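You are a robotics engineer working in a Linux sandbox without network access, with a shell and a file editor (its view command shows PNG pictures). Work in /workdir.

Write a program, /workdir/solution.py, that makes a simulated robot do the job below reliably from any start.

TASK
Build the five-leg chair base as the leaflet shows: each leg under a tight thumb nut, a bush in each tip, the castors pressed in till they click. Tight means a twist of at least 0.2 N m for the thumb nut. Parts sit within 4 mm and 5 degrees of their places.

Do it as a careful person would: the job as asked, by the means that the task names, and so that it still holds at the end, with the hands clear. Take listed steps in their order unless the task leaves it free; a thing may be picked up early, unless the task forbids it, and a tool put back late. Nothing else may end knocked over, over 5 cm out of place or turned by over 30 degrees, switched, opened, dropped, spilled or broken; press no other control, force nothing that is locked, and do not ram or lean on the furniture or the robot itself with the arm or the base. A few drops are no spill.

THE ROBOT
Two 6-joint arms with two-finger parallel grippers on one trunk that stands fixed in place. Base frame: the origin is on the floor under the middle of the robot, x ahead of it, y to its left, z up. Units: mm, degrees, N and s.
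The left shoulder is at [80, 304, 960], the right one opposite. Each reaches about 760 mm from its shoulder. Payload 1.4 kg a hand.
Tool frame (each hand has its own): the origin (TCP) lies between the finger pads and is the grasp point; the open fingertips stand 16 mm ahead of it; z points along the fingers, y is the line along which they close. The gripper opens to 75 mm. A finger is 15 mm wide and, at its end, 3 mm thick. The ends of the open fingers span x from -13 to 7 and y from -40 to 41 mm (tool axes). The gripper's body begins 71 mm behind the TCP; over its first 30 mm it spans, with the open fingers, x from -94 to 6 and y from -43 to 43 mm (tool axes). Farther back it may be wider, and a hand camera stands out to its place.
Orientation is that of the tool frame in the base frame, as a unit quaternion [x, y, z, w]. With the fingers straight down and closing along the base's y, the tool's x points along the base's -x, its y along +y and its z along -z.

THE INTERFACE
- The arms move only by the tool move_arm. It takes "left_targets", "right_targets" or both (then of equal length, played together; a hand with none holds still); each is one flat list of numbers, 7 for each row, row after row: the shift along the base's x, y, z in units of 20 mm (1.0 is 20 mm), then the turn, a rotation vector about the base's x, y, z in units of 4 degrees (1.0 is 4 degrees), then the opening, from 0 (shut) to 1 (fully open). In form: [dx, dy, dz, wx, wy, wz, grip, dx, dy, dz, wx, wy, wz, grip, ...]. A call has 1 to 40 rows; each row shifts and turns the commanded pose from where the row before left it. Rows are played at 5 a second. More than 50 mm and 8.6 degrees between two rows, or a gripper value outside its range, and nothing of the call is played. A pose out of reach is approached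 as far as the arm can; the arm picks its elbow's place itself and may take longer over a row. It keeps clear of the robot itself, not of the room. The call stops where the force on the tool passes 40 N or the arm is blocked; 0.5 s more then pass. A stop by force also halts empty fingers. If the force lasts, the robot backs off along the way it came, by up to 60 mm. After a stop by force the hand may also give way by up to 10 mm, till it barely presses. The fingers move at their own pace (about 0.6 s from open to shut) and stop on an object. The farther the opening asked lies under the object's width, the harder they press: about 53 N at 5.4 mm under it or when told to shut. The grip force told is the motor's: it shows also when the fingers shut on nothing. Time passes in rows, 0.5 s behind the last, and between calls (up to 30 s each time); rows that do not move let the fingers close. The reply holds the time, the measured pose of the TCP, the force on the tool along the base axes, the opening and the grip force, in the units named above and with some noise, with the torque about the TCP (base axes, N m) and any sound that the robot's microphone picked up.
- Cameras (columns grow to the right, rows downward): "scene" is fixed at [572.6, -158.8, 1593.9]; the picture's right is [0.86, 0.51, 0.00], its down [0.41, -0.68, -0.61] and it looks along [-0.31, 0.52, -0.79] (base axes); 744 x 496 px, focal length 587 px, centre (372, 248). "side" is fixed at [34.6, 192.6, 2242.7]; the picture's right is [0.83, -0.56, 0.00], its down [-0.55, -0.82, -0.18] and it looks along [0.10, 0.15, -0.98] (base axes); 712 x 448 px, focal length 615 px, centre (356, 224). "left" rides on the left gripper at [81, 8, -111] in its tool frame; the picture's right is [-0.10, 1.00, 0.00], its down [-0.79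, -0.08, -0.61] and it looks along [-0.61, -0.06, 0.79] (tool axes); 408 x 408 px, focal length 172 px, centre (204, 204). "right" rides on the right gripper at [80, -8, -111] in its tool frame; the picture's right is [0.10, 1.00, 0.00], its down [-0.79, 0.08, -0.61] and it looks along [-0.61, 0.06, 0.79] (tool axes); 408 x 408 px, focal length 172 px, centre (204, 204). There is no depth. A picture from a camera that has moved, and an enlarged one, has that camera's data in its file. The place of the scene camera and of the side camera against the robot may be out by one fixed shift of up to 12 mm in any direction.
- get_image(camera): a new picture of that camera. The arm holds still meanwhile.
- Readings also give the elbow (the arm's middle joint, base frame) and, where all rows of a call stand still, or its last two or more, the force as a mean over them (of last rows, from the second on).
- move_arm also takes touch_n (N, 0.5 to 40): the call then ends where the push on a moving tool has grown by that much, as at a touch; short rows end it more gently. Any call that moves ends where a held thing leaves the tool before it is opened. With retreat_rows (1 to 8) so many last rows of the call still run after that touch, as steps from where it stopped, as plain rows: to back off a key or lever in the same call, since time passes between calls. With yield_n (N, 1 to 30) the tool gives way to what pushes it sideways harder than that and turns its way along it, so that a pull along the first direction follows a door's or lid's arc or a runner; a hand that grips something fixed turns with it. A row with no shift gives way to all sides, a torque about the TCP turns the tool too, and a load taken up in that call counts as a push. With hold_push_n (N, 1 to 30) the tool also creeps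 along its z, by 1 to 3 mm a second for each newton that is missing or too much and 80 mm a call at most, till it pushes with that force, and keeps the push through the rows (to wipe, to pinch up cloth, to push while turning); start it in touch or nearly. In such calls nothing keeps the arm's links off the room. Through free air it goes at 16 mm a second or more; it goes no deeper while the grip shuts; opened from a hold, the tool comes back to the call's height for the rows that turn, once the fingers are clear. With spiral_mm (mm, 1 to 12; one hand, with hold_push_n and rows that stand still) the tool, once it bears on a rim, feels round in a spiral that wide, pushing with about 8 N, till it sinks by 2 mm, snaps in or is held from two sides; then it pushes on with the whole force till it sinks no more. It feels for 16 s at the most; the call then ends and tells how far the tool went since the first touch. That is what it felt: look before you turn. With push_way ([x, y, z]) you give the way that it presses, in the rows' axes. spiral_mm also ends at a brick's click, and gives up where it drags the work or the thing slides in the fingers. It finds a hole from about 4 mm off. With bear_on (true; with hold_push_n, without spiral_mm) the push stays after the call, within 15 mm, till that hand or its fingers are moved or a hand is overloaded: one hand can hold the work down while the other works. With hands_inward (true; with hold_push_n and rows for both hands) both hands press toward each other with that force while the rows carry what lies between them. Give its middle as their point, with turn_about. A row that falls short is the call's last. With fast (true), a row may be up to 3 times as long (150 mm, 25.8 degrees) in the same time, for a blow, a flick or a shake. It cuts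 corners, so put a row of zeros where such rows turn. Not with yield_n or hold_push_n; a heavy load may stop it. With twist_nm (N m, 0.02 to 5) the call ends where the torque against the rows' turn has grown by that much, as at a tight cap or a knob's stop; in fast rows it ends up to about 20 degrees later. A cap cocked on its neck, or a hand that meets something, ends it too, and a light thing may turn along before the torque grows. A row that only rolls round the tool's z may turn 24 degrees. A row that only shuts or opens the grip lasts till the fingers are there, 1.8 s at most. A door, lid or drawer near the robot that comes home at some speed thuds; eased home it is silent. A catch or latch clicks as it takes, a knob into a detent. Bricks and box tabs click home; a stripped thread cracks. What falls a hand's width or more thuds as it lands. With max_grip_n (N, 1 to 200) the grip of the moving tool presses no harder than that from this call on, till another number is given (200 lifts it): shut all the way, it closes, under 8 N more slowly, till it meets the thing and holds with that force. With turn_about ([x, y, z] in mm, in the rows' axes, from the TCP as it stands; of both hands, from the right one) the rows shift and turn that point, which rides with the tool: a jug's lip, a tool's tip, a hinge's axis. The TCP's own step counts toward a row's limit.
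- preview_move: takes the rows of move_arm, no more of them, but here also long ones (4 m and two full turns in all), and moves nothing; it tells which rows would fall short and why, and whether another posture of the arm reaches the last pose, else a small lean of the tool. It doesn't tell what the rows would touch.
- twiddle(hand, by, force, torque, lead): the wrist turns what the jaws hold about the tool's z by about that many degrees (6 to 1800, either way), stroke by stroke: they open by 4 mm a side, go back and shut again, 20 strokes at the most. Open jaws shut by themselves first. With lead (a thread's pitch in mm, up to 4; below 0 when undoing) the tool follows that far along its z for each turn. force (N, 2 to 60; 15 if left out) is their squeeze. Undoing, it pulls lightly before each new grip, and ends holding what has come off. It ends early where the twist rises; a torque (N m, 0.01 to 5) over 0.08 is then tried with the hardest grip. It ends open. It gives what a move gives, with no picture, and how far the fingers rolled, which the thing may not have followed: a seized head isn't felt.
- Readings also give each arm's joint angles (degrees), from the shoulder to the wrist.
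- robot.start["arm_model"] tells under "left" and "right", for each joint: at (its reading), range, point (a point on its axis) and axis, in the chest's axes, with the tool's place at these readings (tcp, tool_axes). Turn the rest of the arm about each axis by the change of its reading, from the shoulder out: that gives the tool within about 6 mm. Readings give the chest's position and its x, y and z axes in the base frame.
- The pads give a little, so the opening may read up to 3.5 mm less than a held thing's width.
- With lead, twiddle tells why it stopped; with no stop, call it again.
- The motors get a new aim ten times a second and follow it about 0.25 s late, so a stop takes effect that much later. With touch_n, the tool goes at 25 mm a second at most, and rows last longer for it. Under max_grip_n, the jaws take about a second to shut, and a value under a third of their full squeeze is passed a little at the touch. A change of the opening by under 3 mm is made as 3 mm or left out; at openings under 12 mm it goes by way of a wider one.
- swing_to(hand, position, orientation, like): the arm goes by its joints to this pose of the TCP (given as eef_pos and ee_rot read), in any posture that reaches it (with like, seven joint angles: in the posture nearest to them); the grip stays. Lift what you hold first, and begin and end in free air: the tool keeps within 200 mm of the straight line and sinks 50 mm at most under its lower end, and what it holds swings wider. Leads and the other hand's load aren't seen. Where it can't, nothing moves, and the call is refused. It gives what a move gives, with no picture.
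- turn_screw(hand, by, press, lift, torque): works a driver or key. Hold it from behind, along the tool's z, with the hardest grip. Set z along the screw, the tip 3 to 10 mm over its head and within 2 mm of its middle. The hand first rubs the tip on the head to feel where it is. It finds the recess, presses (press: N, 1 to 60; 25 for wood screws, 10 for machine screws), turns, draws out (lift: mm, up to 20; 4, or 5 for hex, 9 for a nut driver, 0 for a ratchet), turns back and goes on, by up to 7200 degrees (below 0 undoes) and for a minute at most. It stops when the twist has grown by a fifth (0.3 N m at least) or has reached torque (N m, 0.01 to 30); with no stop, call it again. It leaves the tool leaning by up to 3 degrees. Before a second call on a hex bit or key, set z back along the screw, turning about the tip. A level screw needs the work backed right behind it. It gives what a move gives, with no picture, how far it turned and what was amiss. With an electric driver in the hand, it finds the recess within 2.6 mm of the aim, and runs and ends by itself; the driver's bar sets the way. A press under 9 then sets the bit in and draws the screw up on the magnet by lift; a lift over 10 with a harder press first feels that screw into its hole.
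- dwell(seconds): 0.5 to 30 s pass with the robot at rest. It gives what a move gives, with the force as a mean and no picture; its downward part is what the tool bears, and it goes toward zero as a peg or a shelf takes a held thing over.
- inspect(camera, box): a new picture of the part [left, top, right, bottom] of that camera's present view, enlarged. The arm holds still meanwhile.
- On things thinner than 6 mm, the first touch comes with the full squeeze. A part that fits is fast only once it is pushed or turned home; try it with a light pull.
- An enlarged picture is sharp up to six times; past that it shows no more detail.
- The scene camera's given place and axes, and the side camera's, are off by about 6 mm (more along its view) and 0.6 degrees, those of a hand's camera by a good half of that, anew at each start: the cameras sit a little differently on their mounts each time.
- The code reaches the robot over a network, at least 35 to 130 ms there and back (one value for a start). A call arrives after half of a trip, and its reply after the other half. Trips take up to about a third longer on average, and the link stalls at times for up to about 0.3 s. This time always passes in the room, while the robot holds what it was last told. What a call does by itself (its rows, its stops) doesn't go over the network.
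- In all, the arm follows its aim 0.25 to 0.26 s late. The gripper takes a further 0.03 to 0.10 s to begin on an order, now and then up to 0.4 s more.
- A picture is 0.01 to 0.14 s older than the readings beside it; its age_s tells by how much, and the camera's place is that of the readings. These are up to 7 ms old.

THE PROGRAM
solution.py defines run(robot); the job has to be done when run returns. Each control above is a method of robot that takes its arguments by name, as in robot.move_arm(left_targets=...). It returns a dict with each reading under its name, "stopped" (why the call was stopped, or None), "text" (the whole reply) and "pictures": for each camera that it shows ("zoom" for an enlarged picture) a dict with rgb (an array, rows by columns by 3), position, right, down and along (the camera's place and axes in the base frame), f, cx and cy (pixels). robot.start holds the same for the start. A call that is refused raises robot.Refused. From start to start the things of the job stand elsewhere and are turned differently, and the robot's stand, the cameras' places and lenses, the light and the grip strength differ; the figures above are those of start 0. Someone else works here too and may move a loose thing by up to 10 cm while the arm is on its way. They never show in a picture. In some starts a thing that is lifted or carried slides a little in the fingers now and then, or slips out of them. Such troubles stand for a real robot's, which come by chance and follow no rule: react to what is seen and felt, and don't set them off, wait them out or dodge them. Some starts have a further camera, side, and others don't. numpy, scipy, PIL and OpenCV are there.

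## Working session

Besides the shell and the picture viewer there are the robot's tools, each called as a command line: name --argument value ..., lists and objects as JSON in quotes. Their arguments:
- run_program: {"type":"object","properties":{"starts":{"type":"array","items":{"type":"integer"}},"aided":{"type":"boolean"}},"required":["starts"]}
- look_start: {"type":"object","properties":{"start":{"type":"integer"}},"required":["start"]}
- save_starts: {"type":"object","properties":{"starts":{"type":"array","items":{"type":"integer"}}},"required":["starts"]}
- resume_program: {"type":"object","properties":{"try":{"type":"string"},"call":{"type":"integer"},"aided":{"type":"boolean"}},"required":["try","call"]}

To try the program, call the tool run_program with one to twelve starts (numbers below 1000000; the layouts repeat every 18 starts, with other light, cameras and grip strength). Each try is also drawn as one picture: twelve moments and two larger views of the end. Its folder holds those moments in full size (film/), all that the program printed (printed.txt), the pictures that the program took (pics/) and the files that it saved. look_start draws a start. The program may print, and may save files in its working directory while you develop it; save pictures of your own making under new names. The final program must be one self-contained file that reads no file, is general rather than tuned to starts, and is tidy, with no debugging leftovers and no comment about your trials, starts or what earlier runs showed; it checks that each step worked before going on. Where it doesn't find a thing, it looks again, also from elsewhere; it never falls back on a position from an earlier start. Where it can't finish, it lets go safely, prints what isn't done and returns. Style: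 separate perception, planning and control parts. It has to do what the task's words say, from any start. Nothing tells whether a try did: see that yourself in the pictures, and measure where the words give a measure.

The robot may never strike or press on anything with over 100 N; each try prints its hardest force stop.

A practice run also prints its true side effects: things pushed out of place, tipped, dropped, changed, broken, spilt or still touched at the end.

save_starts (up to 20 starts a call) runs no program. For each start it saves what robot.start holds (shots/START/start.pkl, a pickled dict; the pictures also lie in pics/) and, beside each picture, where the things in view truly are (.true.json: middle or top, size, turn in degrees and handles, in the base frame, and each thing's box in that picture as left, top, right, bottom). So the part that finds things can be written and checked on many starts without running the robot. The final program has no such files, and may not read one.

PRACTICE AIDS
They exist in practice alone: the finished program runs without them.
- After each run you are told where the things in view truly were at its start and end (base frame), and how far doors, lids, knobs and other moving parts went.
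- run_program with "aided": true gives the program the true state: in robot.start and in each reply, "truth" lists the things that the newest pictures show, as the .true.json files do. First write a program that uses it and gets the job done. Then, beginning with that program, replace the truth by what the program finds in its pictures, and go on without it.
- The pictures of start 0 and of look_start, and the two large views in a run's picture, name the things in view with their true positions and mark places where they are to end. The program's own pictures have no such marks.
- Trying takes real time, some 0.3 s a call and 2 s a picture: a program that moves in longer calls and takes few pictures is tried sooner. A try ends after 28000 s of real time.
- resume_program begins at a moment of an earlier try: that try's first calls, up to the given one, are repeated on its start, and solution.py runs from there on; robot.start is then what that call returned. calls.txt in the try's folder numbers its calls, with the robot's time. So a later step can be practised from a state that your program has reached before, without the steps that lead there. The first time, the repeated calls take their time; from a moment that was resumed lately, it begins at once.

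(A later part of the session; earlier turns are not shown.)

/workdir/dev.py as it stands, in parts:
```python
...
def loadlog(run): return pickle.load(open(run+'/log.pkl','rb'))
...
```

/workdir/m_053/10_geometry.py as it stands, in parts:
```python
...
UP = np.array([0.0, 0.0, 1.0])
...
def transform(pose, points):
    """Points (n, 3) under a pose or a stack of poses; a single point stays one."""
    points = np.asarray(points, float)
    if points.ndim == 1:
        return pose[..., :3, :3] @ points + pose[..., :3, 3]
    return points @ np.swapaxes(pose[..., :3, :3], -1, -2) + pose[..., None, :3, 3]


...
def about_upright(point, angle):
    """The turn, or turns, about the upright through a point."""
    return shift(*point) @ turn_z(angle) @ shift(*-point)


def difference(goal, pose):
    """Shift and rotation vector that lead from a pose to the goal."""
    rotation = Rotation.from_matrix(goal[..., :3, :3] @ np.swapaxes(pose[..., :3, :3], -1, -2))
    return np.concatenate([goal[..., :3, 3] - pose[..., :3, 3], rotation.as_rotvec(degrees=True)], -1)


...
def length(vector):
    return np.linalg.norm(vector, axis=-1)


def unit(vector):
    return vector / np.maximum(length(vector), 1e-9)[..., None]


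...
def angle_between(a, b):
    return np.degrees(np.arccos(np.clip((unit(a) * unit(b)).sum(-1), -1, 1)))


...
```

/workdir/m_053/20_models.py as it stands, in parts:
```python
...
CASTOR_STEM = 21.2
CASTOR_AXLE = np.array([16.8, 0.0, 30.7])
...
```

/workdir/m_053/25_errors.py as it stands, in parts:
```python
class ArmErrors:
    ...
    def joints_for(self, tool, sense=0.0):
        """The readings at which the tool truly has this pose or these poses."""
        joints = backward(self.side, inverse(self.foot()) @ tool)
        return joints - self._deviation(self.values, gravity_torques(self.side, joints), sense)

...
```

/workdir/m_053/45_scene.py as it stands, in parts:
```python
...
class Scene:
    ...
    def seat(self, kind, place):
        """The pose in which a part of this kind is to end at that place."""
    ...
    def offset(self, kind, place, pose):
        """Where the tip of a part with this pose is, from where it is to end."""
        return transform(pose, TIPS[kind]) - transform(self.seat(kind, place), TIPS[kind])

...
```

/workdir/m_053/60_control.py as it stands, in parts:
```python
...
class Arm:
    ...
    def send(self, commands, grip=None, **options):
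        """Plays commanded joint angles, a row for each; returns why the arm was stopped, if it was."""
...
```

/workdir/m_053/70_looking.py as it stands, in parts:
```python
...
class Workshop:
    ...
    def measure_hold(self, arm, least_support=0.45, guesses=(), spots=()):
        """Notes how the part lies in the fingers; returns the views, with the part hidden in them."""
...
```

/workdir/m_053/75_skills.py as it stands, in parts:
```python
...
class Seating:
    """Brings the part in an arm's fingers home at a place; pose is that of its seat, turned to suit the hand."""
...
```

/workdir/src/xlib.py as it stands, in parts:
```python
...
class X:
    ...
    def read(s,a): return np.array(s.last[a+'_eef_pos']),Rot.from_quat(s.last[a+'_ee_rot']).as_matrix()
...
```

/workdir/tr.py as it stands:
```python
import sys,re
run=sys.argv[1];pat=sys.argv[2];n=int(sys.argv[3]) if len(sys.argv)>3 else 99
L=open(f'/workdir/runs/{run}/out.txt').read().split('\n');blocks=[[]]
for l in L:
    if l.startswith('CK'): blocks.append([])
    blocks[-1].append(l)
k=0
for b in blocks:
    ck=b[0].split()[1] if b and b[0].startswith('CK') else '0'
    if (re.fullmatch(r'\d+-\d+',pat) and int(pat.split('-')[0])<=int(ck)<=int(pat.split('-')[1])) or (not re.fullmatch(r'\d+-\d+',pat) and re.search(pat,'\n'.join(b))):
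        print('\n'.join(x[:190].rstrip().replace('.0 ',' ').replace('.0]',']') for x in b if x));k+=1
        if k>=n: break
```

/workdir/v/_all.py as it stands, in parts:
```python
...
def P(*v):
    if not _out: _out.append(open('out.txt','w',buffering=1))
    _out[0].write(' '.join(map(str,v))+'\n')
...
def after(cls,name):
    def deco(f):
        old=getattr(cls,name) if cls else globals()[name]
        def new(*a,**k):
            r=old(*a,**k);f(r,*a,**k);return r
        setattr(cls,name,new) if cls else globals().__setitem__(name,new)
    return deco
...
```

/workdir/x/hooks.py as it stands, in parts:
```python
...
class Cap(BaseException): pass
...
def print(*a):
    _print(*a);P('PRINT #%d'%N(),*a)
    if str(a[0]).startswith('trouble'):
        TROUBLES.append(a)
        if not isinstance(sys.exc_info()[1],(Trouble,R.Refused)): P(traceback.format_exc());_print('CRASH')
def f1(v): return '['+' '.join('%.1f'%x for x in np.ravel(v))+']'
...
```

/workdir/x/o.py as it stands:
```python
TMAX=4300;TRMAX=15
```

```bash
cd /workdir && python tr.py 053_start112 'PRINT' | cut -c1-200 | head -120
```

```text
CK 657 t1560 cpu216
MOVE Drag nut [743 -37 753] t0 70/0.74 c58 r t62 J5+5 J6-83 el32 op0
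  recheck #662 True 0.80 [-0.9 -0.6 0 0 0 0]
  recheck #669 False 0.80 [0.1 7.2 0 0 0 0]
  drag plan [-31.4 -38.9] went [-32.2 -32.2 0 0 0 0] [-1.3 -0.6 -2.8] [1.7 0.8 4.9]
PRINT #669 trouble: the nut did not follow the fingers
  find [693.7 -78.2] False cpu6 ['nut [735 -53 755] t90 59/0.65']
survey #684 1 missing [0, 0, 0, 0] weak ['nut [735 -53 755] t90 59/0.65']
CK 996 t2348 cpu396
MOVE Pick bush [309  93 764] t77 65/0.65 c15 l t27 J5+11 J6-24 el76 op42
  recheck #999 True 0.85 [-0.6 -0.1 -4.7 -0.9 0.7 0.9]
  lower #1000 [-0.2 1.1 -0.4]
  grasp w22.7/24.1 [-1.4 0 -0.9 -0 -0.2 -0]
  held #1004 0.88 [1.3 -0.4 -0.7 0.1 4.4 -0.2] tilt81
  dest 2 [603. 138. 783.] t0 l t54 J5+26 J6+18 el97
  held #1008 0.97 [-1.3 -0.1 0.1 0.3 -3.9 -0.3] tilt4
  seat #1008 2 corr [-0.7 -0.3 -0.3] off [1.4 2.2 44.1] cam[0.6 -0 -0.3 -0 -0.1 -0] hub 0.98[0.5 -0.3 0 -0] leg 0.97[-0.7 -0.2 0 0.1]
  held #1011 0.97 [0.2 0 -0.4 0.1 -0.1 -0.2] tilt1
  seat #1011 2 corr [-1.7 -0.1 -0] off [-1.2 -0.6 43] cam[-0.3 0.1 -0 -0 -0.1 -0] hub 0.97[-0.1 0 0 -0] leg 1.00[-0.5 -0.2 0 0.3]
  peck #1013 -- aside [0 0] at [-0.6 0.4 14.9] h 14.2 end [-0.6 0.5] Fz6 el90 [0.7 0.1 1.2] [0.1 -0.6 0.4] [-0.6 0.4 0.9]
  peck #1015 -- aside [0.5 0] at [-0.7 -0.3 14.9] h 14.6 end [-0.6 -0.1] Fz6 el90 [-1.2 -0.3 0.9]
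  held #1018 0.94 [1.3 0 -1.8 0 -0.4 -0] tilt0
  seat #1018 2 corr [-0.9 -0.2 -0.2] off [-2.4 0 40.7] cam[0.1 0.1 -0.2 0 -0.1 0] hub 0.97[0.1 0.1 0 -0] leg 0.99[-0.6 -0.4 0 0.4]
  peck #1020 -- aside [1 0] at [3 -1.2 16.3] h 16.1 end [5.5 -0.9] Fz5 el88 [-0.4 0.5 -1.3] [2 -1.2 2.3]
  peck #1022 -- aside [1 0] at [1.2 0.6 16.6] h 16.1 end [3.6 0.6] Fz4 el89 [0.2 0.6 2.6]
  held #1025 0.97 [0.5 0.1 -0.8 0.1 0 -0.1] tilt0
  seat #1025 2 corr [-1.6 -0.1 -0.1] off [-2.2 -0.3 42.1] cam[0 0.1 -0.1 -0 -0.1 -0] hub 0.97[0.1 0 0 -0] leg 0.99[-0.6 -0.5 0 0.6]
  peck #1027 -- aside [0 -0.5] at [1.6 0.3 16.9] h 16.5 end [4.1 -0.3] Fz4 el88 [-0.3 -0.2 -0.3] [1.6 0.8 2.9]
  peck #1029 -- aside [-2 -0.5] at [-3.8 -0.2 15.8] h 15.4 end [-3.9 -0.3] Fz6 el89 [-1.8 0.3 1.8]
  held #1032 0.91 [0.2 -0.1 -0.3 0 0.3 -0] tilt0
  seat #1032 2 corr [-1.6 -0.2 -0.4] off [-1.1 0.6 41.5] cam[0.5 0.1 -0.4 0 -0.1 0] hub 0.97[0.4 0.3 0 -0.1] leg 1.00[-0.8 -0.5 0 0.6]
  peck #1034 -- aside [-0.5 -1] at [1.5 -1.1 17.3] h 17 end [4 -1.9] Fz4 el88 [-0.4 0.3 -0.9] [2 -0.1 3.3]
  peck #1036 -- aside [-1.5 -0.5] at [-3.7 -1.4 17] h 16.4 end [-3.5 -0.8] Fz8 el89 [-2.2 -0.9 3]
  held #1039 0.89 [0 0.1 -0 -0 -0.3 0] tilt0
  seat #1039 2 corr [-1.3 -0.3 -0.3] off [0.5 0.8 43.4] cam[0.6 0.1 -0.3 0 -0 -0] hub 0.98[0.5 0.3 0 -0.1] leg 0.99[-0.8 -0.7 0 0.8]
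  peck #1041 -- aside [-1 -0.5] at [0.5 0.2 16.8] h 16.6 end [4.5 -1.4] Fz5 el88 [0.6 0.8 1.6] [1.5 0.7 2.8]
  peck #1043 -- aside [-2 0.5] at [-0.4 -1.4 16.9] h 16.6 end [1.7 -1.5] Fz5 el89 [1.6 -1.9 2.9]
  held #1046 0.90 [0 0.1 -0 -0 0.1 0] tilt0
  seat #1046 2 corr [-0.8 -0 -0.4] off [-1.3 0.5 42.2] cam[0.8 0.1 -0.4 0 -0 0] hub 0.98[0.5 0.3 0 -0.1] leg 1.00[-0.8 -0.7 0 0.8]
  peck #1048 -- aside [-2 1.5] at [-1.4 1.8 17] h 16.4 end [1 1.5] Fz4 el89 [-1.3 0.5 0.2] [0.6 0.3 3]
  peck #1050 -- aside [3.5 1.5] at [5.3 0.5 17] h 16.7 end [6.6 0.8] Fz5 el87 [1.8 -1 3]
  held #1053 0.93 [-0.3 0.2 0.5 -0.2 0 0.2] tilt0
  seat #1053 2 corr [-1 -0.1 -0.3] off [-2 1.9 40.9] cam[0.7 0.2 -0.3 0 -0 0] hub 0.96[0.6 0.1 0 -0] leg 0.99[-0.8 -0.8 0 1]
  peck #1055 -- aside [-2 -0.5] at [-3.2 -0.4 16.2] h 15.6 end [-3.3 -0.1] Fz7 el89 [-2.3 1.5 -0.6] [-1.2 0.1 2.2]
  peck #1057 -- aside [2.5 2] at [3.5 2.5 16.5] h 16.2 end [6.2 1.8] Fz5 el87 [1 0.5 2.5]
PRINT #1057 trouble: the bush does not find its way in
  held #1062 0.88 [0.1 -0.2 -0.1 0.1 -0.1 -0.1] tilt2
  dest None [353. -52. 751.] t0 l t50 J5+7 J6+3 el128
  held #1065 0.89 [-0.1 0.2 0.1 0 0.1 -0] tilt0
  lower #1066 [-1.1 -1 0]
  recheck #1071 True 0.88 [3.2 -0.6 0 0 0 0]
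  occupant #1078 bush 2 0.39 home [0.1 -0.2 -1.2 -0.4 0.6 -0]
  occupant #1081 bush 2 0.30 home [0 0 -0.8 0.7 0.3 0]
  find [600.7 133.9] False cpu0 []
survey #1091 1 missing [0, 0, 0, 0] weak ['castor [ 558 -184  807] t1 99/0.65', 'castor [ 444 -226  776] t90 90/0.62', 'castor [ 329 -183  806] t1 82/0.57']
CK 1237 t2797 cpu450
MOVE Pick castor [306  -4 780] t48 168/0.88 c12 l t18 J5+3 J6-9 el52 op67
  recheck #1242 True 0.94 [-0.7 0.3 -0.7 -0.6 -0.2 0.1]
  lower #1244 [-2.1 4.8 -3.1] [0.8 0.3 0.5]
  grasp w48.2/48.6 [-0 0 1.4 0 -0.2 0]
  held #1248 0.94 [0.1 0 -1.6 -0 -0.1 0.1] tilt46
  dest 3 [607. 354. 805.] t0 l t30 J5+1 J6-2 el61
  held #1253 0.97 [-0.3 -0 0.6 0.1 0 0] tilt1
  seat #1253 3 corr [0.3 0.5 -0.3] off [-3.6 -0.5 44.6] cam[0.4 0 -0.3 0 0 0] hub 0.86[0.4 -0 0 0.1] leg 0.98[-0.3 0.1 0 0.1] bush 0.87[0.2 0 0 0]
  lower #1256 [-1.7 0.4 -1.6] [-2.2 -0 -4.2] [1.3 0.8 1.2]
  held #1260 0.96 [2 -0 -3.7 0.1 6.8 -0] tilt7
  peck #1260 -- aside [0.7 0.1] at [2 0.8 24.4] h 21.3 19 end [1.2 0.7] Fz5 el55
  held #1264 0.98 [1.6 0 -4.2 -0.1 7 -0] tilt8
  seat #1264 3 corr [0.7 0.4 -0.2] off [-5.1 -2.1 52.7] cam[0.3 -0.1 -0.2 0 -0 0] hub 0.83[-0.1 0.2 0 -0.1] leg 0.99[0.2 0.2 0 -0.1] bush 0.87[0.1 -0.1 0 0]
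  held #1268 0.97 [-0.1 0 0.2 -0 0.1 0.1] tilt1
  seat #1268 3 corr [0.6 0.5 -0.2] off [-0.3 0.5 49.7] cam[0.3 -0.1 -0.2 0 -0 0] hub 0.95[0.2 -0.1 0 0] leg 1.00[0.1 0.2 0 -0.1] bush 0.87[0 -0.1 0 0]
  lower #1269 [0 -0.9 -0.7]
  held #1272 0.98 [-0.2 -0 0.3 -0.1 -0 -0.1] tilt1
  held #1275 0.97 [0.1 -0 -0.1 0 0.2 0] tilt2
  peck #1275 IN aside [0.2 0.1] at [0.2 -0.8 22.5] h 14.5 9.7 end [-0.4 -0] Fz2 el85
  sink #1276 h2 [-1.3 0.2 0.1 0.5 0.4] Fz0
  sink #1279 h1.6 [-0.6 1.5 -0.1 0.1 0.1] Fz4
  !! move_arm #1280 stopped in row 10 (left hand): the arm was blocked; the commanded pose is now the measured one []
  !! move_arm #1282 stopped in row 12 (left hand): the arm was blocked; the commanded pose is now the measured one []
  !! move_arm #1284 stopped in row 13 (left hand): the arm was blocked; the commanded pose is now the measured one ['heard: snap']
  press [-3.9 0.4 1.5] 2/850.3 -0/851.5 3/849.5 0/851.6 4/846.3 0/849.6 -0/849.9
  occupant #1291 castor 3 0.34 NOT [-0.5 0.5 14 0.9 -0.6 -42.6]
PRINT #1291 trouble: the castor does not sit at its place
  occupant #1301 castor 3 0.91 home [-1.2 1.5 1.9 0 -0.1 2.3]
  find [612.6 358.4] False cpu0 []
survey #1311 1 missing [0, 0, 0, 0] weak ['castor [ 444 -226  776] t90 90/0.62']
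CK 1311 t2923 cpu464
MOVE Pick castor [ 681 -195  778] t35 119/0.77 c34 r t45 J5+15 J6+18 el51 op67
  recheck #1316 True 0.88 [1.5 0 0.7 -0.4 -1.6 0.1]
  lower #1320 [0.8 -1.5 0.5] [-2.4 0 -4.8] [1.2 0.1 3.7] [1.6 -0.4 2.2]
  grasp w48.2/48.6 [4.4 0 0.5 -0 0.3 0]
  held #1324 0.78 [-0.3 1.2 -0.3 -1.2 1.9 -0.1] tilt33
  dest None [437. -16. 768.] t47 r t60 J5-8 J6-1 el137
  held #1327 0.80 [-0.2 0.1 0.2 -0.2 -0.1 0] tilt45
  lower #1328 [0.8 -8.5 10.8]
PRINT #1328 trouble: the hand met something on its way down
  held #1333 0.81 [0.6 -0.1 0.2 0.2 0.9 -0.2] tilt44
  dest None [322. 133. 768.] t47 r t60 J5+0 J6+4 el131
  held #1336 0.83 [-0.6 -0 -0.2 -0.1 -0.9 0.2] tilt47
  lower #1337 [0.7 0.6 1.7]
  recheck #1342 True 0.74 [2.9 1.7 0.6 1.1 -0.1 -0.3]
  find [409.1 -53.3] False cpu4 []
survey #1354 1 missing [0, 0, 0, 0] weak ['castor [ 444 -226  776] t90 90/0.62']
```

```bash
cd /workdir && sed -n 150,260p x/hooks.py; cat dev.py | head -80; cat build.py; grep -n "CASTOR\|BUSH_" m/20_models.py | head -30
```

```text
    b=list(scene.loose);t=time.process_time();old(views,scene,centre,half,thorough)
    if scene.surveyed:
        new=[p for p in scene.loose if not any(q.kind==p.kind and length(middle(q)-middle(p))<6 for q in b)]
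        P('  find',f1(centre[:2]),thorough,'cpu%.0f'%(time.process_time()-t),[desc(p) for p in new])
        if SNAP and len(views)<9: snap('find',views,scene.loose)
import glob,pickle,numpy as np,cv2,os,json,sys
from PIL import Image
_src=''.join(open(f).read() for f in sorted(glob.glob('/workdir/m/*.py')))+'\n'+open('/workdir/devrun.py').read()
_f='/workdir/v/_all.py';open(_f,'w').write(_src)
exec(compile(_src,_f,'exec'))
P=print
def save(ims,name='a',gamma=1,cols=99):
    rows=[side_by_side(ims[k:k+cols]) for k in range(0,len(ims),cols)];w=max(r.shape[1] for r in rows)
    im=np.vstack([np.pad(r,((0,0),(0,w-r.shape[1]),(0,0))) for r in rows])
    Image.fromarray((255*(im/255.)**gamma).astype(np.uint8)).save(f'/workdir/v/{name}.png')
def rundir(start,run='*'): return sorted(glob.glob(f'/workdir/runs/{run}_start{start}'))[-1]
def loadlog(run): return pickle.load(open(run+'/log.pkl','rb'))
def rd(f): return np.array(Image.open(f).convert('RGB'))
def truth_of(s):
    T={}
    for f in glob.glob(f'/workdir/shots/{s%18}/pics/*.true.json')+glob.glob(f'/workdir/shots/{s%18+18}/pics/*.true.json'):
        for t in json.load(open(f))['things']: T[(t['name'],tuple(t['centre']))]=t
    return list(T.values())
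def start_of(s): return pickle.load(open(f'/workdir/shots/{s}/start.pkl','rb'))
_cams={}
def mkview(d):
    v=View(d,_cams.setdefault(d['pose'].tobytes(),Camera(d['pose'])));v.hidden=d['hidden'];return v
def tiles_of(s):
    W,out=undump(sorted(glob.glob(f'/workdir/runs/*_start{s}/tiles.pkl'))[-1]);W.scene.settle();return W,out
_idx={};_logs={}
def pic(run,n):
    d=f'/workdir/runs/{run}'
    if run not in _idx:
        _logs[run]=loadlog(d);_idx[run]=[(f,json.load(open(f))) for f in glob.glob(d+'/pics/*.json') if 'true' not in f]
    base=0 if _logs[run][0][2]['time_s']<1 else min(int(f.split('ck_')[1][:-4]) for f in glob.glob(d+'/ck_*'))
    name,p=list(_logs[run][n-base][2]['pictures'].items())[0]
    f=min(_idx[run],key=lambda e:abs(np.array(e[1]['position'])-p['position']).sum()+abs(e[1]['f']-p['f'])+abs(e[1]['cx']-p['cx'])+abs(e[1]['cy']-p['cy'])+50*abs(e[1].get('age_s',0)-p.get('age_s',0)))[0]
    return dict(p,rgb=rd(f[:-4]+'png'))
def job_before(run,n):
    k=max(k for k in(int(f.split('ck_')[1][:-4]) for f in glob.glob(f'/workdir/runs/{run}/ck_*')) if k<=n)
    J=undump(f'/workdir/runs/{run}/ck_{k}.pkl');J.scene.settle()
    for a in J.arms: a.__dict__.setdefault('mishaps',[]);a.__dict__.setdefault('stall',0.);a.__dict__.setdefault('venture',None)
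    J.scene.__dict__.setdefault('shunned',[])
    return J
def views_at(run,n,side='left',J=None):
    "the views of the observation that ended at call n, with the arm as it was"
    J=J or job_before(run,n);pic(run,n);L=_logs[run];m=n
    base=0 if L[0][2]['time_s']<1 else min(int(f.split('ck_')[1][:-4]) for f in glob.glob(f'/workdir/runs/{run}/ck_*'))
    while L[m-base][0]!='get_image': m-=1
    side=L[m-base][1]['camera'];arm=J.shop.arms[side];k=m
    while 'left_eef_pos' not in L[k-base][2]: k-=1
    arm.take_readings(L[k-base][2]);arm.correction=np.eye(4)
    w=arm.view(pic(run,m));return J,arm,[w]+[arm.view(pic(run,k),w.camera) for k in range(m+1,n+1)]
def survey_views(run,n,J=None):
    "the views of the survey that ended at call n"
    J=J or job_before(run,n);pic(run,n);L=_logs[run];W=J.shop;m=n
    fixed=lambda k:L[k][0]=='inspect' and L[k][1]['camera'] not in MIRROR
    while not fixed(m): m-=1
    while fixed(m-1): m-=1
    views=[];wide=None
    for k in range(m-1,0,-1):
        if 'left_eef_pos' in L[k][2]: break
    for a in J.arms: a.take_readings(L[k][2])
    for k in range(m,n+1):
        name,arg,r=L[k]
        if name=='move_arm':
            for a in J.arms:
                q=a.joints;a.take_readings(r);a.sense=np.where(abs(a.joints-q)>.3,np.sign(a.joints-q),a.sense);a.correction=np.eye(4)
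        elif fixed(k): views.append(W.fixed_view(arg['camera'],pic(run,k)))
        elif name=='get_image':
            arm=W.arms[arg['camera']];wide=arm.view(pic(run,k));W.register(arm,[wide]);views.append(wide)
        elif name=='inspect': views[-1]=arm.view(pic(run,k),wide.camera)
    return J,views
import sys,glob,os
src=''.join(open(f).read() for f in sorted(glob.glob('/workdir/m/*.py')))
if len(sys.argv)>1: src+='\n'+open('/workdir/devrun.py').read()+'\n'+''.join(open(f).read()+'\n' for f in sys.argv[1:])
open('/workdir/solution.py','w').write(src)
compile(src,'solution.py','exec')
19:BUSH_BODY, BUSH_HEIGHT = 16.0, 22.0
20:CASTOR_STEM = 21.2
21:CASTOR_AXLE = np.array([16.8, 0.0, 30.7])
172:    shape.rod(0, (BUSH_BODY, BUSH_HEIGHT), 12.03)
173:    shape.outline(0, (BUSH_BODY, BUSH_HEIGHT), 12.03, 2)
174:    shape.rod(0, (0, BUSH_BODY), 8.34)
175:    shape.outline(0, (1, BUSH_BODY), 8.34, 6)
176:    shape.circles(0, [(BUSH_HEIGHT, 11.64, 18), (21.53, 12.03, 18), (16.3, 12.03, 28), (0.9, 8.34, 22),
177:                      (BUSH_HEIGHT, 6.78, 12), (20.76, 5.54, 12), (0, 5.54, 16)])
197:    shape = wheels_shape(CASTOR_AXLE)
198:    shape.rod(0, (-CASTOR_STEM, 0), 5.4)
199:    shape.outline(0, (-CASTOR_STEM + 2, 0), 5.4, 8)
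202:    shape.circles(0, [(-CASTOR_STEM, 4.4, 10), (-16.1, 5.4, 8), (0, 7.4, 10), (1.8, 9, 16), (33.7, 9, 16)])
```

```bash
cd /workdir && cat m/10_geometry.py m/25_errors.py; sed -n '/^def castor_shape/,/^def /p' m/20_models.py; ls x
```

```text
# =============================================================================
# Geometry
# =============================================================================

UP = np.array([0.0, 0.0, 1.0])


def shift(x=0.0, y=0.0, z=0.0):
    """Pose of a pure shift; arrays give a stack of poses."""
    x, y, z = np.broadcast_arrays(x, y, z)
    pose = np.tile(np.eye(4), x.shape + (1, 1))
    pose[..., 0, 3], pose[..., 1, 3], pose[..., 2, 3] = x, y, z
    return pose


def _turn(angle, i, j):
    angle = np.radians(angle)
    pose = np.tile(np.eye(4), np.shape(angle) + (1, 1))
    pose[..., i, i] = pose[..., j, j] = np.cos(angle)
    pose[..., j, i] = np.sin(angle)
    pose[..., i, j] = -np.sin(angle)
    return pose


def turn_x(angle):
    return _turn(angle, 1, 2)


def turn_y(angle):
    return _turn(angle, 2, 0)


def turn_z(angle):
    return _turn(angle, 0, 1)


def make_pose(position, rotation):
    pose = np.eye(4)
    pose[:3, :3], pose[:3, 3] = rotation, position
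    return pose


def inverse(pose):
    result = np.array(pose)
    result[..., :3, :3] = np.swapaxes(pose[..., :3, :3], -1, -2)
    result[..., :3, 3] = -(result[..., :3, :3] @ pose[..., :3, 3:])[..., 0]
    return result


def transform(pose, points):
    """Points (n, 3) under a pose or a stack of poses; a single point stays one."""
    points = np.asarray(points, float)
    if points.ndim == 1:
        return pose[..., :3, :3] @ points + pose[..., :3, 3]
    return points @ np.swapaxes(pose[..., :3, :3], -1, -2) + pose[..., None, :3, 3]


def nudge(step, pivot):
    """The motion that turns by step[3:] about the pivot and shifts by step[:3]."""
    rotation = Rotation.from_rotvec(step[3:], degrees=True).as_matrix()
    return make_pose(pivot - rotation @ pivot + step[:3], rotation)


def about_upright(point, angle):
    """The turn, or turns, about the upright through a point."""
    return shift(*point) @ turn_z(angle) @ shift(*-point)


def difference(goal, pose):
    """Shift and rotation vector that lead from a pose to the goal."""
    rotation = Rotation.from_matrix(goal[..., :3, :3] @ np.swapaxes(pose[..., :3, :3], -1, -2))
    return np.concatenate([goal[..., :3, 3] - pose[..., :3, 3], rotation.as_rotvec(degrees=True)], -1)


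def blend(start, goal, share):
    return nudge(difference(goal, start) * share, start[:3, 3]) @ start


def length(vector):
    return np.linalg.norm(vector, axis=-1)


def unit(vector):
    return vector / np.maximum(length(vector), 1e-9)[..., None]


def heading(vector):
    return np.degrees(np.arctan2(vector[..., 1], vector[..., 0]))


def angle_between(a, b):
    return np.degrees(np.arccos(np.clip((unit(a) * unit(b)).sum(-1), -1, 1)))


def wrap(angle, period=360.0):
    return (angle + period / 2) % period - period / 2


def righted(pose, axis, toward=UP):
    """The pose after the least turn about its origin that lays axis onto toward."""
    normal = unit(np.cross(axis, toward)) * angle_between(axis, toward)
    return nudge(np.r_[0, 0, 0, normal], pose[:3, 3]) @ pose



class ArmErrors:
    """Where the tool and its camera truly are for given joint readings.

    The values are the shift and turn of the arm's foot, the offsets of the six
    joints, the shift and turn of the camera on its mount, and the sag of the big
    and of the small joints. A sense tells, from -1 to 1, which way each joint last moved.
    """

    LIKELY = np.r_[np.zeros(18), 0.05, 0.45]
    SPREAD = np.r_[[15.0] * 3, [0.7] * 3, [2.0] * 6, [3.5] * 3, [0.5] * 3, 0.03, 0.15]
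    BACKLASH = np.array([0.12, 0.07, 0.04, 0.03, 0.08, 0.06])
    SCATTER = np.diag([0.7] * 3 + [0.12] * 3) ** 2

    def __init__(self, side, stated_mount):
        self.side, self.stated_mount = side, stated_mount
        self.values, self.covariance = self.LIKELY.copy(), np.diag(self.SPREAD ** 2)
        self.sightings = []

    def foot(self, values=None):
        return nudge((self.values if values is None else values)[:6], shoulder(self.side))

    def _deviation(self, values, torques, sense):
        return values[6:12] + np.r_[0, values[[18, 18, 19, 19]], 0] * torques - self.BACKLASH * sense

    def mount(self, values=None):
        values = self.values if values is None else values
        return nudge(values[12:18], self.stated_mount[:3, 3]) @ self.stated_mount

    def links(self, joints, sense=0.0):
        true_joints = joints + self._deviation(self.values, gravity_torques(self.side, joints), sense)
        return self.foot() @ np.array(link_poses(self.side, true_joints))

    def joints_for(self, tool, sense=0.0):
        """The readings at which the tool truly has this pose or these poses."""
        joints = backward(self.side, inverse(self.foot()) @ tool)
        return joints - self._deviation(self.values, gravity_torques(self.side, joints), sense)

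    def _cameras(self, values, joints, sense):
        """Camera poses for rows of readings; a row of NaN stands for the tool's own frame."""
        true_joints = joints + self._deviation(values, gravity_torques(self.side, joints), sense)
        tools = self.foot(values) @ forward(self.side, true_joints)
        return np.where(np.isnan(tools[:, :1, 3:]), np.eye(4), tools) @ self.mount(values)

    def _slopes(self, joints, sense):
        cameras = self._cameras(self.values, joints, sense)
        slopes = [difference(self._cameras(self.values + step, joints, sense), cameras) / step.sum()
                  for step in np.diag(self.SPREAD) * 1e-3]
        return cameras, np.stack(slopes, -1)

    def camera_covariance(self, joints, sense):
        slopes = self._slopes(joints[None], sense[None])[1][0]
        return slopes @ self.covariance @ slopes.T + self.SCATTER

    def learn(self, joints, sense, camera_pose, covariance):
        """Takes in where the camera was found at these readings, and fits all sightings anew."""
        self.sightings.append((joints, sense, camera_pose, np.linalg.inv(4 * covariance + self.SCATTER)))
        joints, sense, found, weights = (np.array(column) for column in zip(*self.sightings))
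        for turn in range(6):
            cameras, slopes = self._slopes(joints, sense)
            misses = difference(found, cameras)
            surprise = np.einsum("ni,nij,nj->n", misses, weights, misses)
            trust = weights / (1 + (turn > 1) * surprise / 15)[:, None, None]
            self.covariance = np.linalg.inv(np.diag(self.SPREAD ** -2)
                                            + np.einsum("nia,nij,njb->ab", slopes, trust, slopes))
            self.values = self.values + self.covariance @ (
                np.einsum("nia,nij,nj->a", slopes, trust, misses) + (self.LIKELY - self.values) / self.SPREAD ** 2)
def castor_shape():
    """A castor, stem down and axle along y; the origin is the root of the stem."""
    shape = wheels_shape(CASTOR_AXLE)
    shape.rod(0, (-CASTOR_STEM, 0), 5.4)
    shape.outline(0, (-CASTOR_STEM + 2, 0), 5.4, 8)
    shape.rod(0, (1.8, 33.7), 9)
    shape.outline(0, (1.8, 33.7), 9, 8)
    shape.circles(0, [(-CASTOR_STEM, 4.4, 10), (-16.1, 5.4, 8), (0, 7.4, 10), (1.8, 9, 16), (33.7, 9, 16)])
    return shape


def leaflet_shape():
drop.py
far.py
hooks.py
j1.py
j2.py
j3.py
j4.py
j5.py
k1.py
k2.py
o.py
old
r.py
s1.py
st.py
```

```bash
cd /workdir && cat > t61.py <<'E'
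from dev import *
import re
np.set_printoptions(precision=1,suppress=True,linewidth=250)
for run in sys.argv[1:]:
    log=loadlog('runs/'+run);L=open(f'runs/{run}/out.txt').read().split('\n');last=None
    for l in L:
        m=re.match(r'  sink #(\d+)',l)
        if m: last=int(m.group(1))
        if l.startswith('  press'):
            n=last+1;cnt=len(l.split(']')[1].split());r0=log[last][2]
            s='left' if 'left_targets' in log[n][1] else 'right'
            Rm=Rotation.from_quat(r0[s+'_ee_rot']).as_matrix();print(run,'tilt %.0f'%angle_between(Rm[:,2],-UP),'q',np.array(r0[s+'_joint angles']),l[:28])
            cum=np.zeros(6);p0=np.array(r0[s+'_eef_pos'])
            for k in range(n,n+cnt):
                name,a,r=log[k]
                if name!='move_arm': cum[:]=0;continue
                t=np.reshape(a[s+'_targets'],(-1,7));cum+=t[:,:6].sum(0)*[20,20,20,4,4,4]
                print('    ',k,len(t),'lead %.0f mm %.0f deg'%(length(cum[:3]),length(cum[3:])),'F',np.array(r[s+'_contact_force']),'M',np.round(r[s+'_moment'],2).tolist(),'dp',np.array(r[s+'_eef_pos'])-p0,(r['stopped'] or '')[8:18],'SNAP'*('snap' in r['text']))
E
python t61.py 053_start115 053_start117 053_start113
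```

```text
053_start115 tilt 11 q [-28.5  29.    0.   98.4  47.7 100.3  81. ]   press [-0.3 0.9 1.6] 11/84
     1042 8 lead 36 mm 7 deg F [ 0.   4.1 10.6] M [0.08, 0.14, -0.04] dp [-0.2 -4.  -1. ]  
     1043 8 lead 63 mm 12 deg F [-3.8  4.1 16.9] M [0.14, 0.18, -0.05] dp [-1.5 -5.2 -2.6]  
     1044 8 lead 89 mm 17 deg F [-1.7  8.7 22.8] M [0.12, 0.31, -0.06] dp [-3.7 -6.8 -5.8]  
     1045 9 lead 114 mm 22 deg F [-1.7 10.8 27.6] M [0.3, 0.21, -0.09] dp [ -5.9  -7.8 -10.9]  SNAP
     1046 5 lead 10 mm 1 deg F [-3.  -2.4 -1.9] M [0.26, -0.58, -0.01] dp [-0.3 -0.2 -0.2]  
053_start115 tilt 28 q [ 28.7  30.4   0.   96.9  44.7  63.3 -76.8]   press [-0.4 1.3 1.5] 9/844
     1076 8 lead 36 mm 8 deg F [-0.2 -3.3  9.1] M [0.01, 0.1, -0.05] dp [ 0.8  5.1 -1.6]  
     1077 8 lead 68 mm 14 deg F [-0.3 -5.7 17.3] M [0.06, 0.18, -0.01] dp [ 0.1  7.  -3.3]  
     1078 8 lead 100 mm 20 deg F [-1.3 -9.5 22.8] M [-0.15, -0.31, 0.24] dp [-1.4  8.5 -7.3]  SNAP
     1079 5 lead 21 mm 3 deg F [ 1.7 -1.7  0.5] M [-0.07, -0.24, 0.17] dp [ 0.8  0.8 -0.1]  
053_start115 tilt 43 q [ 11.6  51.1   0.   68.7  20.   73.6 -17.7]   press [-11.5 6.2 6.8] 2/84
     1137 9 lead 84 mm 16 deg F [-1.6 -0.6  2.1] M [0.02, 0.06, 0.01] dp [0.2 2.6 1.4] in row 9 ( 
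     1139 12 lead 193 mm 36 deg F [-2.1  0.   0.9] M [0.03, 0.03, 0.01] dp [-0.4  3.4  0.6] in row 12  
     1141 14 lead 258 mm 51 deg F [ 4.  -0.2  3.7] M [0.1, -0.02, 0.02] dp [-2.8  5.  -2.2] in row 13  
     1143 16 lead 312 mm 64 deg F [ 5.9 -2.8  4.6] M [0.06, 0.04, 0.02] dp [-16.6  13.5  -3.8] in row 10  
     1145 3 lead 22 mm 5 deg F [-13.    1.9   1.1] M [0.1, 0.1, 0.06] dp [-8.2  5.7  5.5]  
053_start115 tilt 46 q [ -4.7  47.1   0.   77.5  12.6 110.1  25.3]   press [-0.8 -1.6 0.2] 1/84
     1495 10 lead 94 mm 18 deg F [-0.5 -0.6  1. ] M [-0.04, 0.2, -0.01] dp [-0.7 -0.8  0.5] in row 10  
     1497 12 lead 196 mm 36 deg F [2.4 0.  2.5] M [0.07, 0.13, -0.02] dp [-1.6 -1.3  0. ] in row 12  
     1499 14 lead 263 mm 50 deg F [3.1 0.4 2.1] M [0.15, 0.24, 0.01] dp [-3.6 -2.1 -4.2] in row 11  SNAP
     1501 3 lead 6 mm 2 deg F [ 0.8 -0.1 -1. ] M [-0.06, 0.09, 0.28] dp [-0.5  0.1  0.3]  
053_start115 tilt 8 q [  5.   12.4   0.  126.4  49.   88.6   6.7]   press [-0.9 0.5 1.3] 8/840
     1572 9 lead 46 mm 10 deg F [-2.2 -1.1  8.5] M [0.23, 0.27, 0.0] dp [ 2.1  0.1 -0.8]  
     1573 8 lead 77 mm 16 deg F [-4.  -0.1 15.6] M [0.17, 0.37, -0.03] dp [ 3.3  0.6 -1.5]  
     1574 8 lead 107 mm 23 deg F [-10.1   1.4  20.9] M [0.11, 0.39, -0.01] dp [ 4.2  0.8 -2.5]  
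     1575 8 lead 137 mm 30 deg F [ 0.7 -0.2  3.9] M [0.29, 0.08, -0.14] dp [ 1.3  1.1 -1.1] in row 4 ( SNAP
     1577 3 lead 2 mm 1 deg F [-0.7  0.   0.3] M [0.13, -0.01, -0.2] dp [-0.9  0.7 -0.3]  
053_start117 tilt 20 q [ 34.8  32.7   0.   92.   46.6  72.3 -71.4]   press [0.4 1.2 1.5] 12/845
     909 9 lead 40 mm 8 deg F [ 2.6 -4.7 11.7] M [-0.1, 0.04, -0.05] dp [-0.3  3.7 -1.7]  
     910 8 lead 72 mm 15 deg F [-0.8 -6.1 17.3] M [-0.07, 0.03, -0.02] dp [-1.4  5.2 -3.5]  
     911 8 lead 104 mm 21 deg F [-5.3 -5.6 21.5] M [-0.29, -0.31, 0.08] dp [-3.3  7.6 -6.7]  SNAP
     912 5 lead 16 mm 1 deg F [-3.8  2.7 -1.7] M [-0.34, -0.78, 0.09] dp [-0.1  0.9 -0.5]  
053_start117 tilt 18 q [-23.5  22.7   0.  107.5  47.9 108.1  84.5]   press [0.6 -1.3 1.3] 10/84
     969 8 lead 27 mm 6 deg F [-1.6  3.2 10.2] M [0.08, 0.17, 0.03] dp [ 0.9 -3.9 -0.4]  
     970 8 lead 51 mm 11 deg F [ 0.2  5.9 16.4] M [0.06, 0.25, -0.03] dp [ 0.7 -5.  -1.7]  
     971 8 lead 75 mm 16 deg F [-1.2  9.1 23. ] M [0.16, 0.07, -0.07] dp [-1.7 -7.1 -4.4]  
     972 9 lead 99 mm 21 deg F [-0.7 12.7 28.1] M [0.3, 0.16, 0.02] dp [-2.8 -8.1 -9. ]  SNAP
     973 5 lead 17 mm 3 deg F [ 1.8  2.  -0.1] M [0.07, -0.02, -0.2] dp [ 1.3 -1.6  0.2]  
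053_start117 tilt 29 q [ -5.5  57.8   0.   51.4  46.5 105.9  26.7]   press [-1.0 0.9 1.6] 11/84
     1026 9 lead 64 mm 13 deg F [ 4.6  2.9 10.6] M [0.02, -0.16, 0.05] dp [-3.1 -4.1 -2.5]  
     1027 9 lead 123 mm 25 deg F [-2.3  0.2  0.3] M [-0.01, 0.08, 0.04] dp [-0.9 -2.5  0.7] in row 9 ( 
     1029 12 lead 203 mm 41 deg F [0.6 0.7 3.7] M [-0.04, -0.06, -0.04] dp [-2.2 -2.8 -1.9] in row 9 ( SNAP
     1031 3 lead 4 mm 1 deg F [-4.3 -0.3 -0.2] M [-0.1, -0.22, 0.04] dp [-0.5 -0.7  0.6]  
053_start117 tilt 42 q [ 13.9  49.8   0.   71.4  18.4  78.6 -17.7]   press [-0.9 1.5 -0.0] 2/84
     1089 10 lead 95 mm 18 deg F [-1.4 -0.1  2.5] M [0.0, 0.12, 0.01] dp [-0.9  0.7  0.4] in row 10  
     1091 12 lead 195 mm 36 deg F [ 3.5 -1.4  2.4] M [0.11, 0.05, 0.04] dp [-3.5  3.  -1.5] in row 12  
     1093 14 lead 257 mm 50 deg F [ 1.9 -1.2  1.5] M [0.06, 0.06, 0.04] dp [-3.9  3.  -3.1] in row 10  SNAP
     1095 3 lead 6 mm 1 deg F [-12.9   2.4  -1.9] M [-0.05, -0.15, 0.05] dp [-1.4  1.2  0.4]  
053_start117 tilt 9 q [ 11.8  11.    0.  128.4  49.6  88.9  11.9]   press [0.7 0.1 1.1] 9/840.
     1173 9 lead 45 mm 10 deg F [-2.8  0.1  9.2] M [0.17, 0.22, 0.05] dp [ 2.   0.5 -0.5]  
     1174 8 lead 75 mm 16 deg F [-5.7  1.6 15.8] M [0.15, 0.26, 0.01] dp [ 3.3  0.9 -1.1]  
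     1175 8 lead 105 mm 23 deg F [-9.1  1.6 22.3] M [0.14, 0.35, 0.02] dp [ 4.5  1.6 -2.1]  
     1176 8 lead 134 mm 29 deg F [ 1.1 -1.1  5.6] M [-0.06, 0.04, 0.02] dp [ 1.   0.4 -0.4] in row 4 ( 
     1178 13 lead 160 mm 36 deg F [ 1.6 -0.6  6.3] M [0.19, 0.0, -0.06] dp [ 1.6  0.5 -1.2] in row 7 ( SNAP
     1180 3 lead 2 mm 0 deg F [ 0.8 -0.4 -0.8] M [0.21, 0.03, -0.08] dp [-0.7 -0.1 -0.2]  
053_start113 tilt 22 q [ 48.4  42.3   0.   77.9  38.7  82.1 -22.6]   press [-0.4 0.1 1.9] 10/84
     961 8 lead 15 mm 3 deg F [-0.7 -2.9 10.2] M [-0.16, 0.01, -0.05] dp [-1.6  2.2 -0.5]  
     962 8 lead 35 mm 4 deg F [-0.4 -4.3 17.7] M [-0.24, -0.06, -0.03] dp [-1.9  2.9 -1.8]  
     963 8 lead 59 mm 7 deg F [-1.  -6.  24.2] M [-0.34, -0.38, -0.13] dp [-2.8  3.3 -4. ]  SNAP
     964 4 lead 31 mm 5 deg F [-8.9 -8.4 -4.9] M [0.07, -0.23, -0.02] dp [0.4 0.4 0.3]  
053_start113 tilt 12 q [-26.8  26.1   0.  103.2  51.3 102.   83.4]   press [1.0 0.3 -0.2] 11/84
     1018 8 lead 23 mm 4 deg F [ 0.1  2.7 11.1] M [0.12, 0.18, -0.04] dp [ 1.  -3.4 -0.7]  
     1019 8 lead 47 mm 9 deg F [-2.3  6.1 16.4] M [0.13, -0.06, -0.03] dp [ 0.7 -4.3 -1.8]  
     1020 8 lead 70 mm 14 deg F [-3.1  7.3 22.9] M [0.1, 0.19, 0.12] dp [-1.4 -5.9 -4.1]  SNAP
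     1021 4 lead 17 mm 3 deg F [-2.2 -1.9 -1.5] M [0.13, -0.06, -0.1] dp [ 1.2 -0.7 -1.1]  
053_start113 tilt 37 q [ 13.8  50.3   0.   71.1  23.2  77.2 -15.3]   press [-1.1 0.4 0.1] 1/833
     1079 10 lead 91 mm 18 deg F [-0.7  0.2  1.3] M [-0.02, 0.07, 0.04] dp [-0.6  2.2 -0.1] in row 10  
     1081 12 lead 187 mm 36 deg F [ 4.7 -1.9  1.2] M [0.2, -0.07, 0.11] dp [-1.9  3.8 -2.3] in row 12  SNAP
     1083 3 lead 5 mm 1 deg F [-0.7  0.  -0.3] M [0.03, -0.18, 0.08] dp [0.  0.9 0.1]  
053_start113 tilt 10 q [  9.4  12.4   0.  126.5  51.5  90.2  10.5]   press [1.1 0.6 0.3] 9/843.
     1158 9 lead 47 mm 12 deg F [0.4 0.9 9. ] M [-0.11, 0.31, 0.09] dp [ 2.1  0.  -0.4]  
     1159 8 lead 78 mm 19 deg F [-1.2 -0.5 16.7] M [-0.09, 0.36, 0.0] dp [ 3.4  0.3 -1.5]  
     1160 8 lead 109 mm 26 deg F [-8.2  1.  20.1] M [-0.13, 0.41, -0.02] dp [ 2.4 -0.1 -5.5]  
     1161 8 lead 140 mm 33 deg F [ 0.4 -0.1  5.1] M [-0.09, -0.13, 0.11] dp [ 0.5  0.8 -1.1] in row 4 ( 
     1163 13 lead 167 mm 37 deg F [1.6 1.2 7.8] M [-0.26, 0.05, -0.01] dp [ 1.8  1.4 -3.2] in row 7 ( SNAP
     1165 3 lead 4 mm 0 deg F [ 4.8  0.2 -1.3] M [-0.04, 0.03, -0.04] dp [-0.5  0.5 -1. ]  
053_start113 tilt 29 q [ -4.9  55.6   0.   56.3  43.8 106.8  30. ]   press [-0.3 1.3 -0.4] 11/8
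     1250 10 lead 88 mm 18 deg F [ 5.2  3.4 11. ] M [0.02, -0.15, -0.02] dp [-3.6 -2.7 -3. ]  
     1251 9 lead 148 mm 30 deg F [4.3 0.6 1.6] M [-0.02, 0.04, 0.03] dp [-0.5 -1.7 -1. ] in row 9 ( 
     1253 13 lead 210 mm 44 deg F [5.3 0.3 4.2] M [-0.03, 0.05, 0.03] dp [-2.4 -1.9 -1.9] in row 10  
     1255 15 lead 256 mm 56 deg F [4.6 0.8 3.6] M [0.21, 0.08, 0.06] dp [-4.9 -2.7 -5.8] in row 9 ( SNAP
     1257 3 lead 8 mm 2 deg F [ 4.5 -0.2  0.1] M [0.06, 0.09, 0.11] dp [-0.1  0.6 -0.7]  
```

```bash
cd /workdir && cat devrun.py; cat x/o.py; ls runs/053_start115 | head -80 | tr '\n' ' '; head -3 runs/053_start115/calls.txt; sed -n '1105,1110p;1135,1138p' runs/053_start115/calls.txt | cut -c1-150
```

```text
import pickle,time,traceback,re,os,io
np.set_printoptions(precision=2,suppress=True,linewidth=250)
cv2.setNumThreads(1)
BASE=0
class Logged:
    def __init__(s,robot):
        s.r=robot;s.start=robot.start;s.Refused=robot.Refused;s.log=[('start',{},s.slim(robot.start))];s.last=dict(robot.start)
    def slim(s,r):
        r=dict(r)
        if 'pictures' in r: r['pictures']={k:{a:b for a,b in dict(p).items() if a!='rgb'} for k,p in r['pictures'].items()}
        return r
    def __getattr__(s,name):
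        if name.startswith('_'): raise AttributeError(name)
        def call(**k):
            try: r=getattr(s.r,name)(**k)
            except s.Refused as e:
                s.log.append((name,k,{'refused':str(e)}));P('REFUSED',name,str(e)[:200]);raise
            s.log.append((name,k,s.slim(r)));s.last.update(r)
            if r.get('stopped') or 'heard' in r['text']: P('  !!',name,'#%d'%N(),r.get('stopped'),[l for l in extra(r) if 'heard' in l])
            return r
        return call
_out=[]
def P(*v):
    if not _out: _out.append(open('out.txt','w',buffering=1))
    _out[0].write(' '.join(map(str,v))+'\n')
def N(): return BASE+len(R.log)-1
def extra(r): return [l for l in r['text'].split('\n') if not re.match(r'(left_|right_|chest|time_s)',l)]
class Pk(pickle.Pickler):
    def persistent_id(s,o):
        if isinstance(o,type) and globals().get(o.__name__) is o and o.__module__==Body.__module__: return 'c:'+o.__name__
        if isinstance(o,Logged): return 'r:'
        if isinstance(o,Shape):
            for k,v in SHAPES.items():
                if v is o: return 's:'+k
        if isinstance(o,Relief): return 'n:'
class Un(pickle.Unpickler):
    def persistent_load(s,p): return {'c':lambda:globals()[p[2:]],'r':lambda:globals().get('R'),'s':lambda:SHAPES[p[2:]],'n':lambda:None}[p[0]]()
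def dump(name,obj):
    with open(name,'wb') as f: Pk(f).dump(obj)
def undump(name): return Un(open(name,'rb')).load()
def checkpoint(W): dump('ck_%d.pkl'%N(),W);P('CK',N(),'t%.0f'%R.last['time_s'],'cpu%.0f'%time.process_time())
def restore(run,n):
    global BASE
    import glob
    BASE=n;W=undump(glob.glob(f'/workdir/runs/{run}_*/ck_{n}.pkl')[0]);W.scene.settle();return W
def overlay(view,bodies,scale=1,screens=(),mask=False):
    im=view.rgb.copy()
    if mask: im[view.hidden>0]=(im[view.hidden>0]*.7+np.array([0,50,0])).astype(np.uint8)
    im=cv2.resize(im,None,fx=scale,fy=scale,interpolation=cv2.INTER_CUBIC);S=[s for b in list(bodies)+list(screens) for s in b.solids()]
    col={'board':(0,255,255),'hub':(255,0,255),'leg':(0,255,0),'nut':(255,0,0),'bush':(0,0,255),'castor':(255,255,0)}
    for b in bodies:
        Q,_=visible_edges(view,b,S)
        for u in view.project(transform(b.pose,Q))*scale-.5: cv2.circle(im,(int(u[0]*16),int(u[1]*16)),14,col.get(b.kind,(255,0,0)),-1,cv2.LINE_AA,4)
    return im
def side_by_side(ims):
    h=max(i.shape[0] for i in ims);return np.hstack([np.pad(i,((0,h-i.shape[0]),(0,0),(0,0))) for i in ims])
def snap(tag,views,bodies): cv2.imwrite(f'o{N():04d}_{tag}.jpg',side_by_side([overlay(v,bodies) for v in views])[...,::-1])
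def after(cls,name):
    def deco(f):
        old=getattr(cls,name) if cls else globals()[name]
        def new(*a,**k):
            r=old(*a,**k);f(r,*a,**k);return r
        setattr(cls,name,new) if cls else globals().__setitem__(name,new)
    return deco
def run(robot):
    global R
    R=Logged(robot)
    try: main(R)
    except Exception: P(traceback.format_exc());print(traceback.format_exc()[-400:])
    finally: pickle.dump(R.log,open('log.pkl','wb'));P('END t%.0f cpu%.0f rss%.0f'%(R.last['time_s'],time.process_time(),__import__('resource').getrusage(0).ru_maxrss/1000))
TMAX=4300;TRMAX=15
calls.txt ck_1017.pkl ck_1051.pkl ck_1084.pkl ck_1089.pkl ck_1107.pkl ck_115.pkl ck_1189.pkl ck_1265.pkl ck_136.pkl ck_1362.pkl ck_1438.pkl ck_1456.pkl ck_1506.pkl ck_1526.pkl ck_1563.pkl ck_163.pkl ck_188.pkl ck_206.pkl ck_234.pkl ck_259.pkl ck_283.pkl ck_303.pkl ck_335.pkl ck_354.pkl ck_386.pkl ck_469.pkl ck_541.pkl ck_621.pkl ck_641.pkl ck_715.pkl ck_735.pkl ck_822.pkl ck_847.pkl ck_869.pkl ck_892.pkl ck_920.pkl ck_932.pkl ck_950.pkl ck_971.pkl ck_998.pkl film film.png log.pkl o0065_obs.jpg o0068_obs.jpg o0071_obs.jpg o0074_obs.jpg o0079_obs.jpg o0082_obs.jpg o0085_obs.jpg o0088_obs.jpg o0093_obs.jpg o0096_obs.jpg o0099_obs.jpg o0102_obs.jpg o0105_obs.jpg o0108_obs.jpg o0111_obs.jpg o0114_obs.jpg o0118_obs.jpg o0136_obs.jpg o0139_obs.jpg o0144_held.jpg o0148_held.jpg o0148_seat.jpg o0151_held.jpg o0151_seat.jpg o0163_occ.jpg o0166_obs.jpg o0184_obs.jpg o0187_obs.jpg o0188_find.jpg o0191_obs.jpg o0196_held.jpg o0199_held.jpg o0206_obs.jpg o0209_obs.jpg o0216_held.jpg o0221_held.jpg 1 0.8 s swing_to
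2 1.7 s swing_to
3 4.3 s move_arm
1105 2543.9 s move_arm
1106 2544.0 s get_image
1107 2544.2 s inspect
1108 2551.6 s move_arm
1109 2552.5 s swing_to
1110 2558.0 s move_arm
1135 2594.1 s move_arm
1136 2595.3 s move_arm
1137 2598.3 s move_arm
1138 2599.2 s swing_to
```

```bash
cd /workdir && cat > x/p1.py <<'E'
RESUME=('053_start115',1107);TMAX=4300;TRMAX=1
def report(F,tag):
    arm=F.arm;arm.load=CAST[0]
    o=F.offset()
    F.shop.measure_hold(arm,0.0);arm.load=None
    P('   ',tag,'pre',f1(o),'now',f1(F.offset()),'axis',f1(difference(arm.load_pose,F.scene.seat('castor',F.place))[3:]),'clicked',arm.clicked)
CAST=[]
@after(Seating,'enter')
def _(r,F): CAST[:]=[F.arm.load]
def press(F):
    arm, castor, start = F.arm, F.arm.load_pose, F.arm.tool
    axle, ease = transform(castor, CASTOR_AXLE), arm.joints + arm.BIAS
    lead = arm.lead(unit(transform(castor, -0.7 * CASTOR_STEM * UP) - axle), axle)
    P('lead/N',lead)
    wiggle = arm.joints_for(about_upright(castor[:3, 3], 1.0) @ start) - arm.joints_for(start)
    report(F,'before')
    for force in (12,20,28,36,44):
        forces=[force]*8;turns=np.array([0, 0, 1, 1, -1, -1, 0, 0]) * force / 9
        arm.send(ease + np.outer(forces, lead) + np.outer(turns, wiggle))
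        report(F,'F%d'%force)
        if arm.clicked or length(F.offset() * [1.6, 1.6, 1]) > 22: break
    arm.send([ease] * 3);report(F,'ease')
    raise Cap()
Seating._press=press
E
python build.py x/hooks.py x/p1.py
```

```text
(no output)
```

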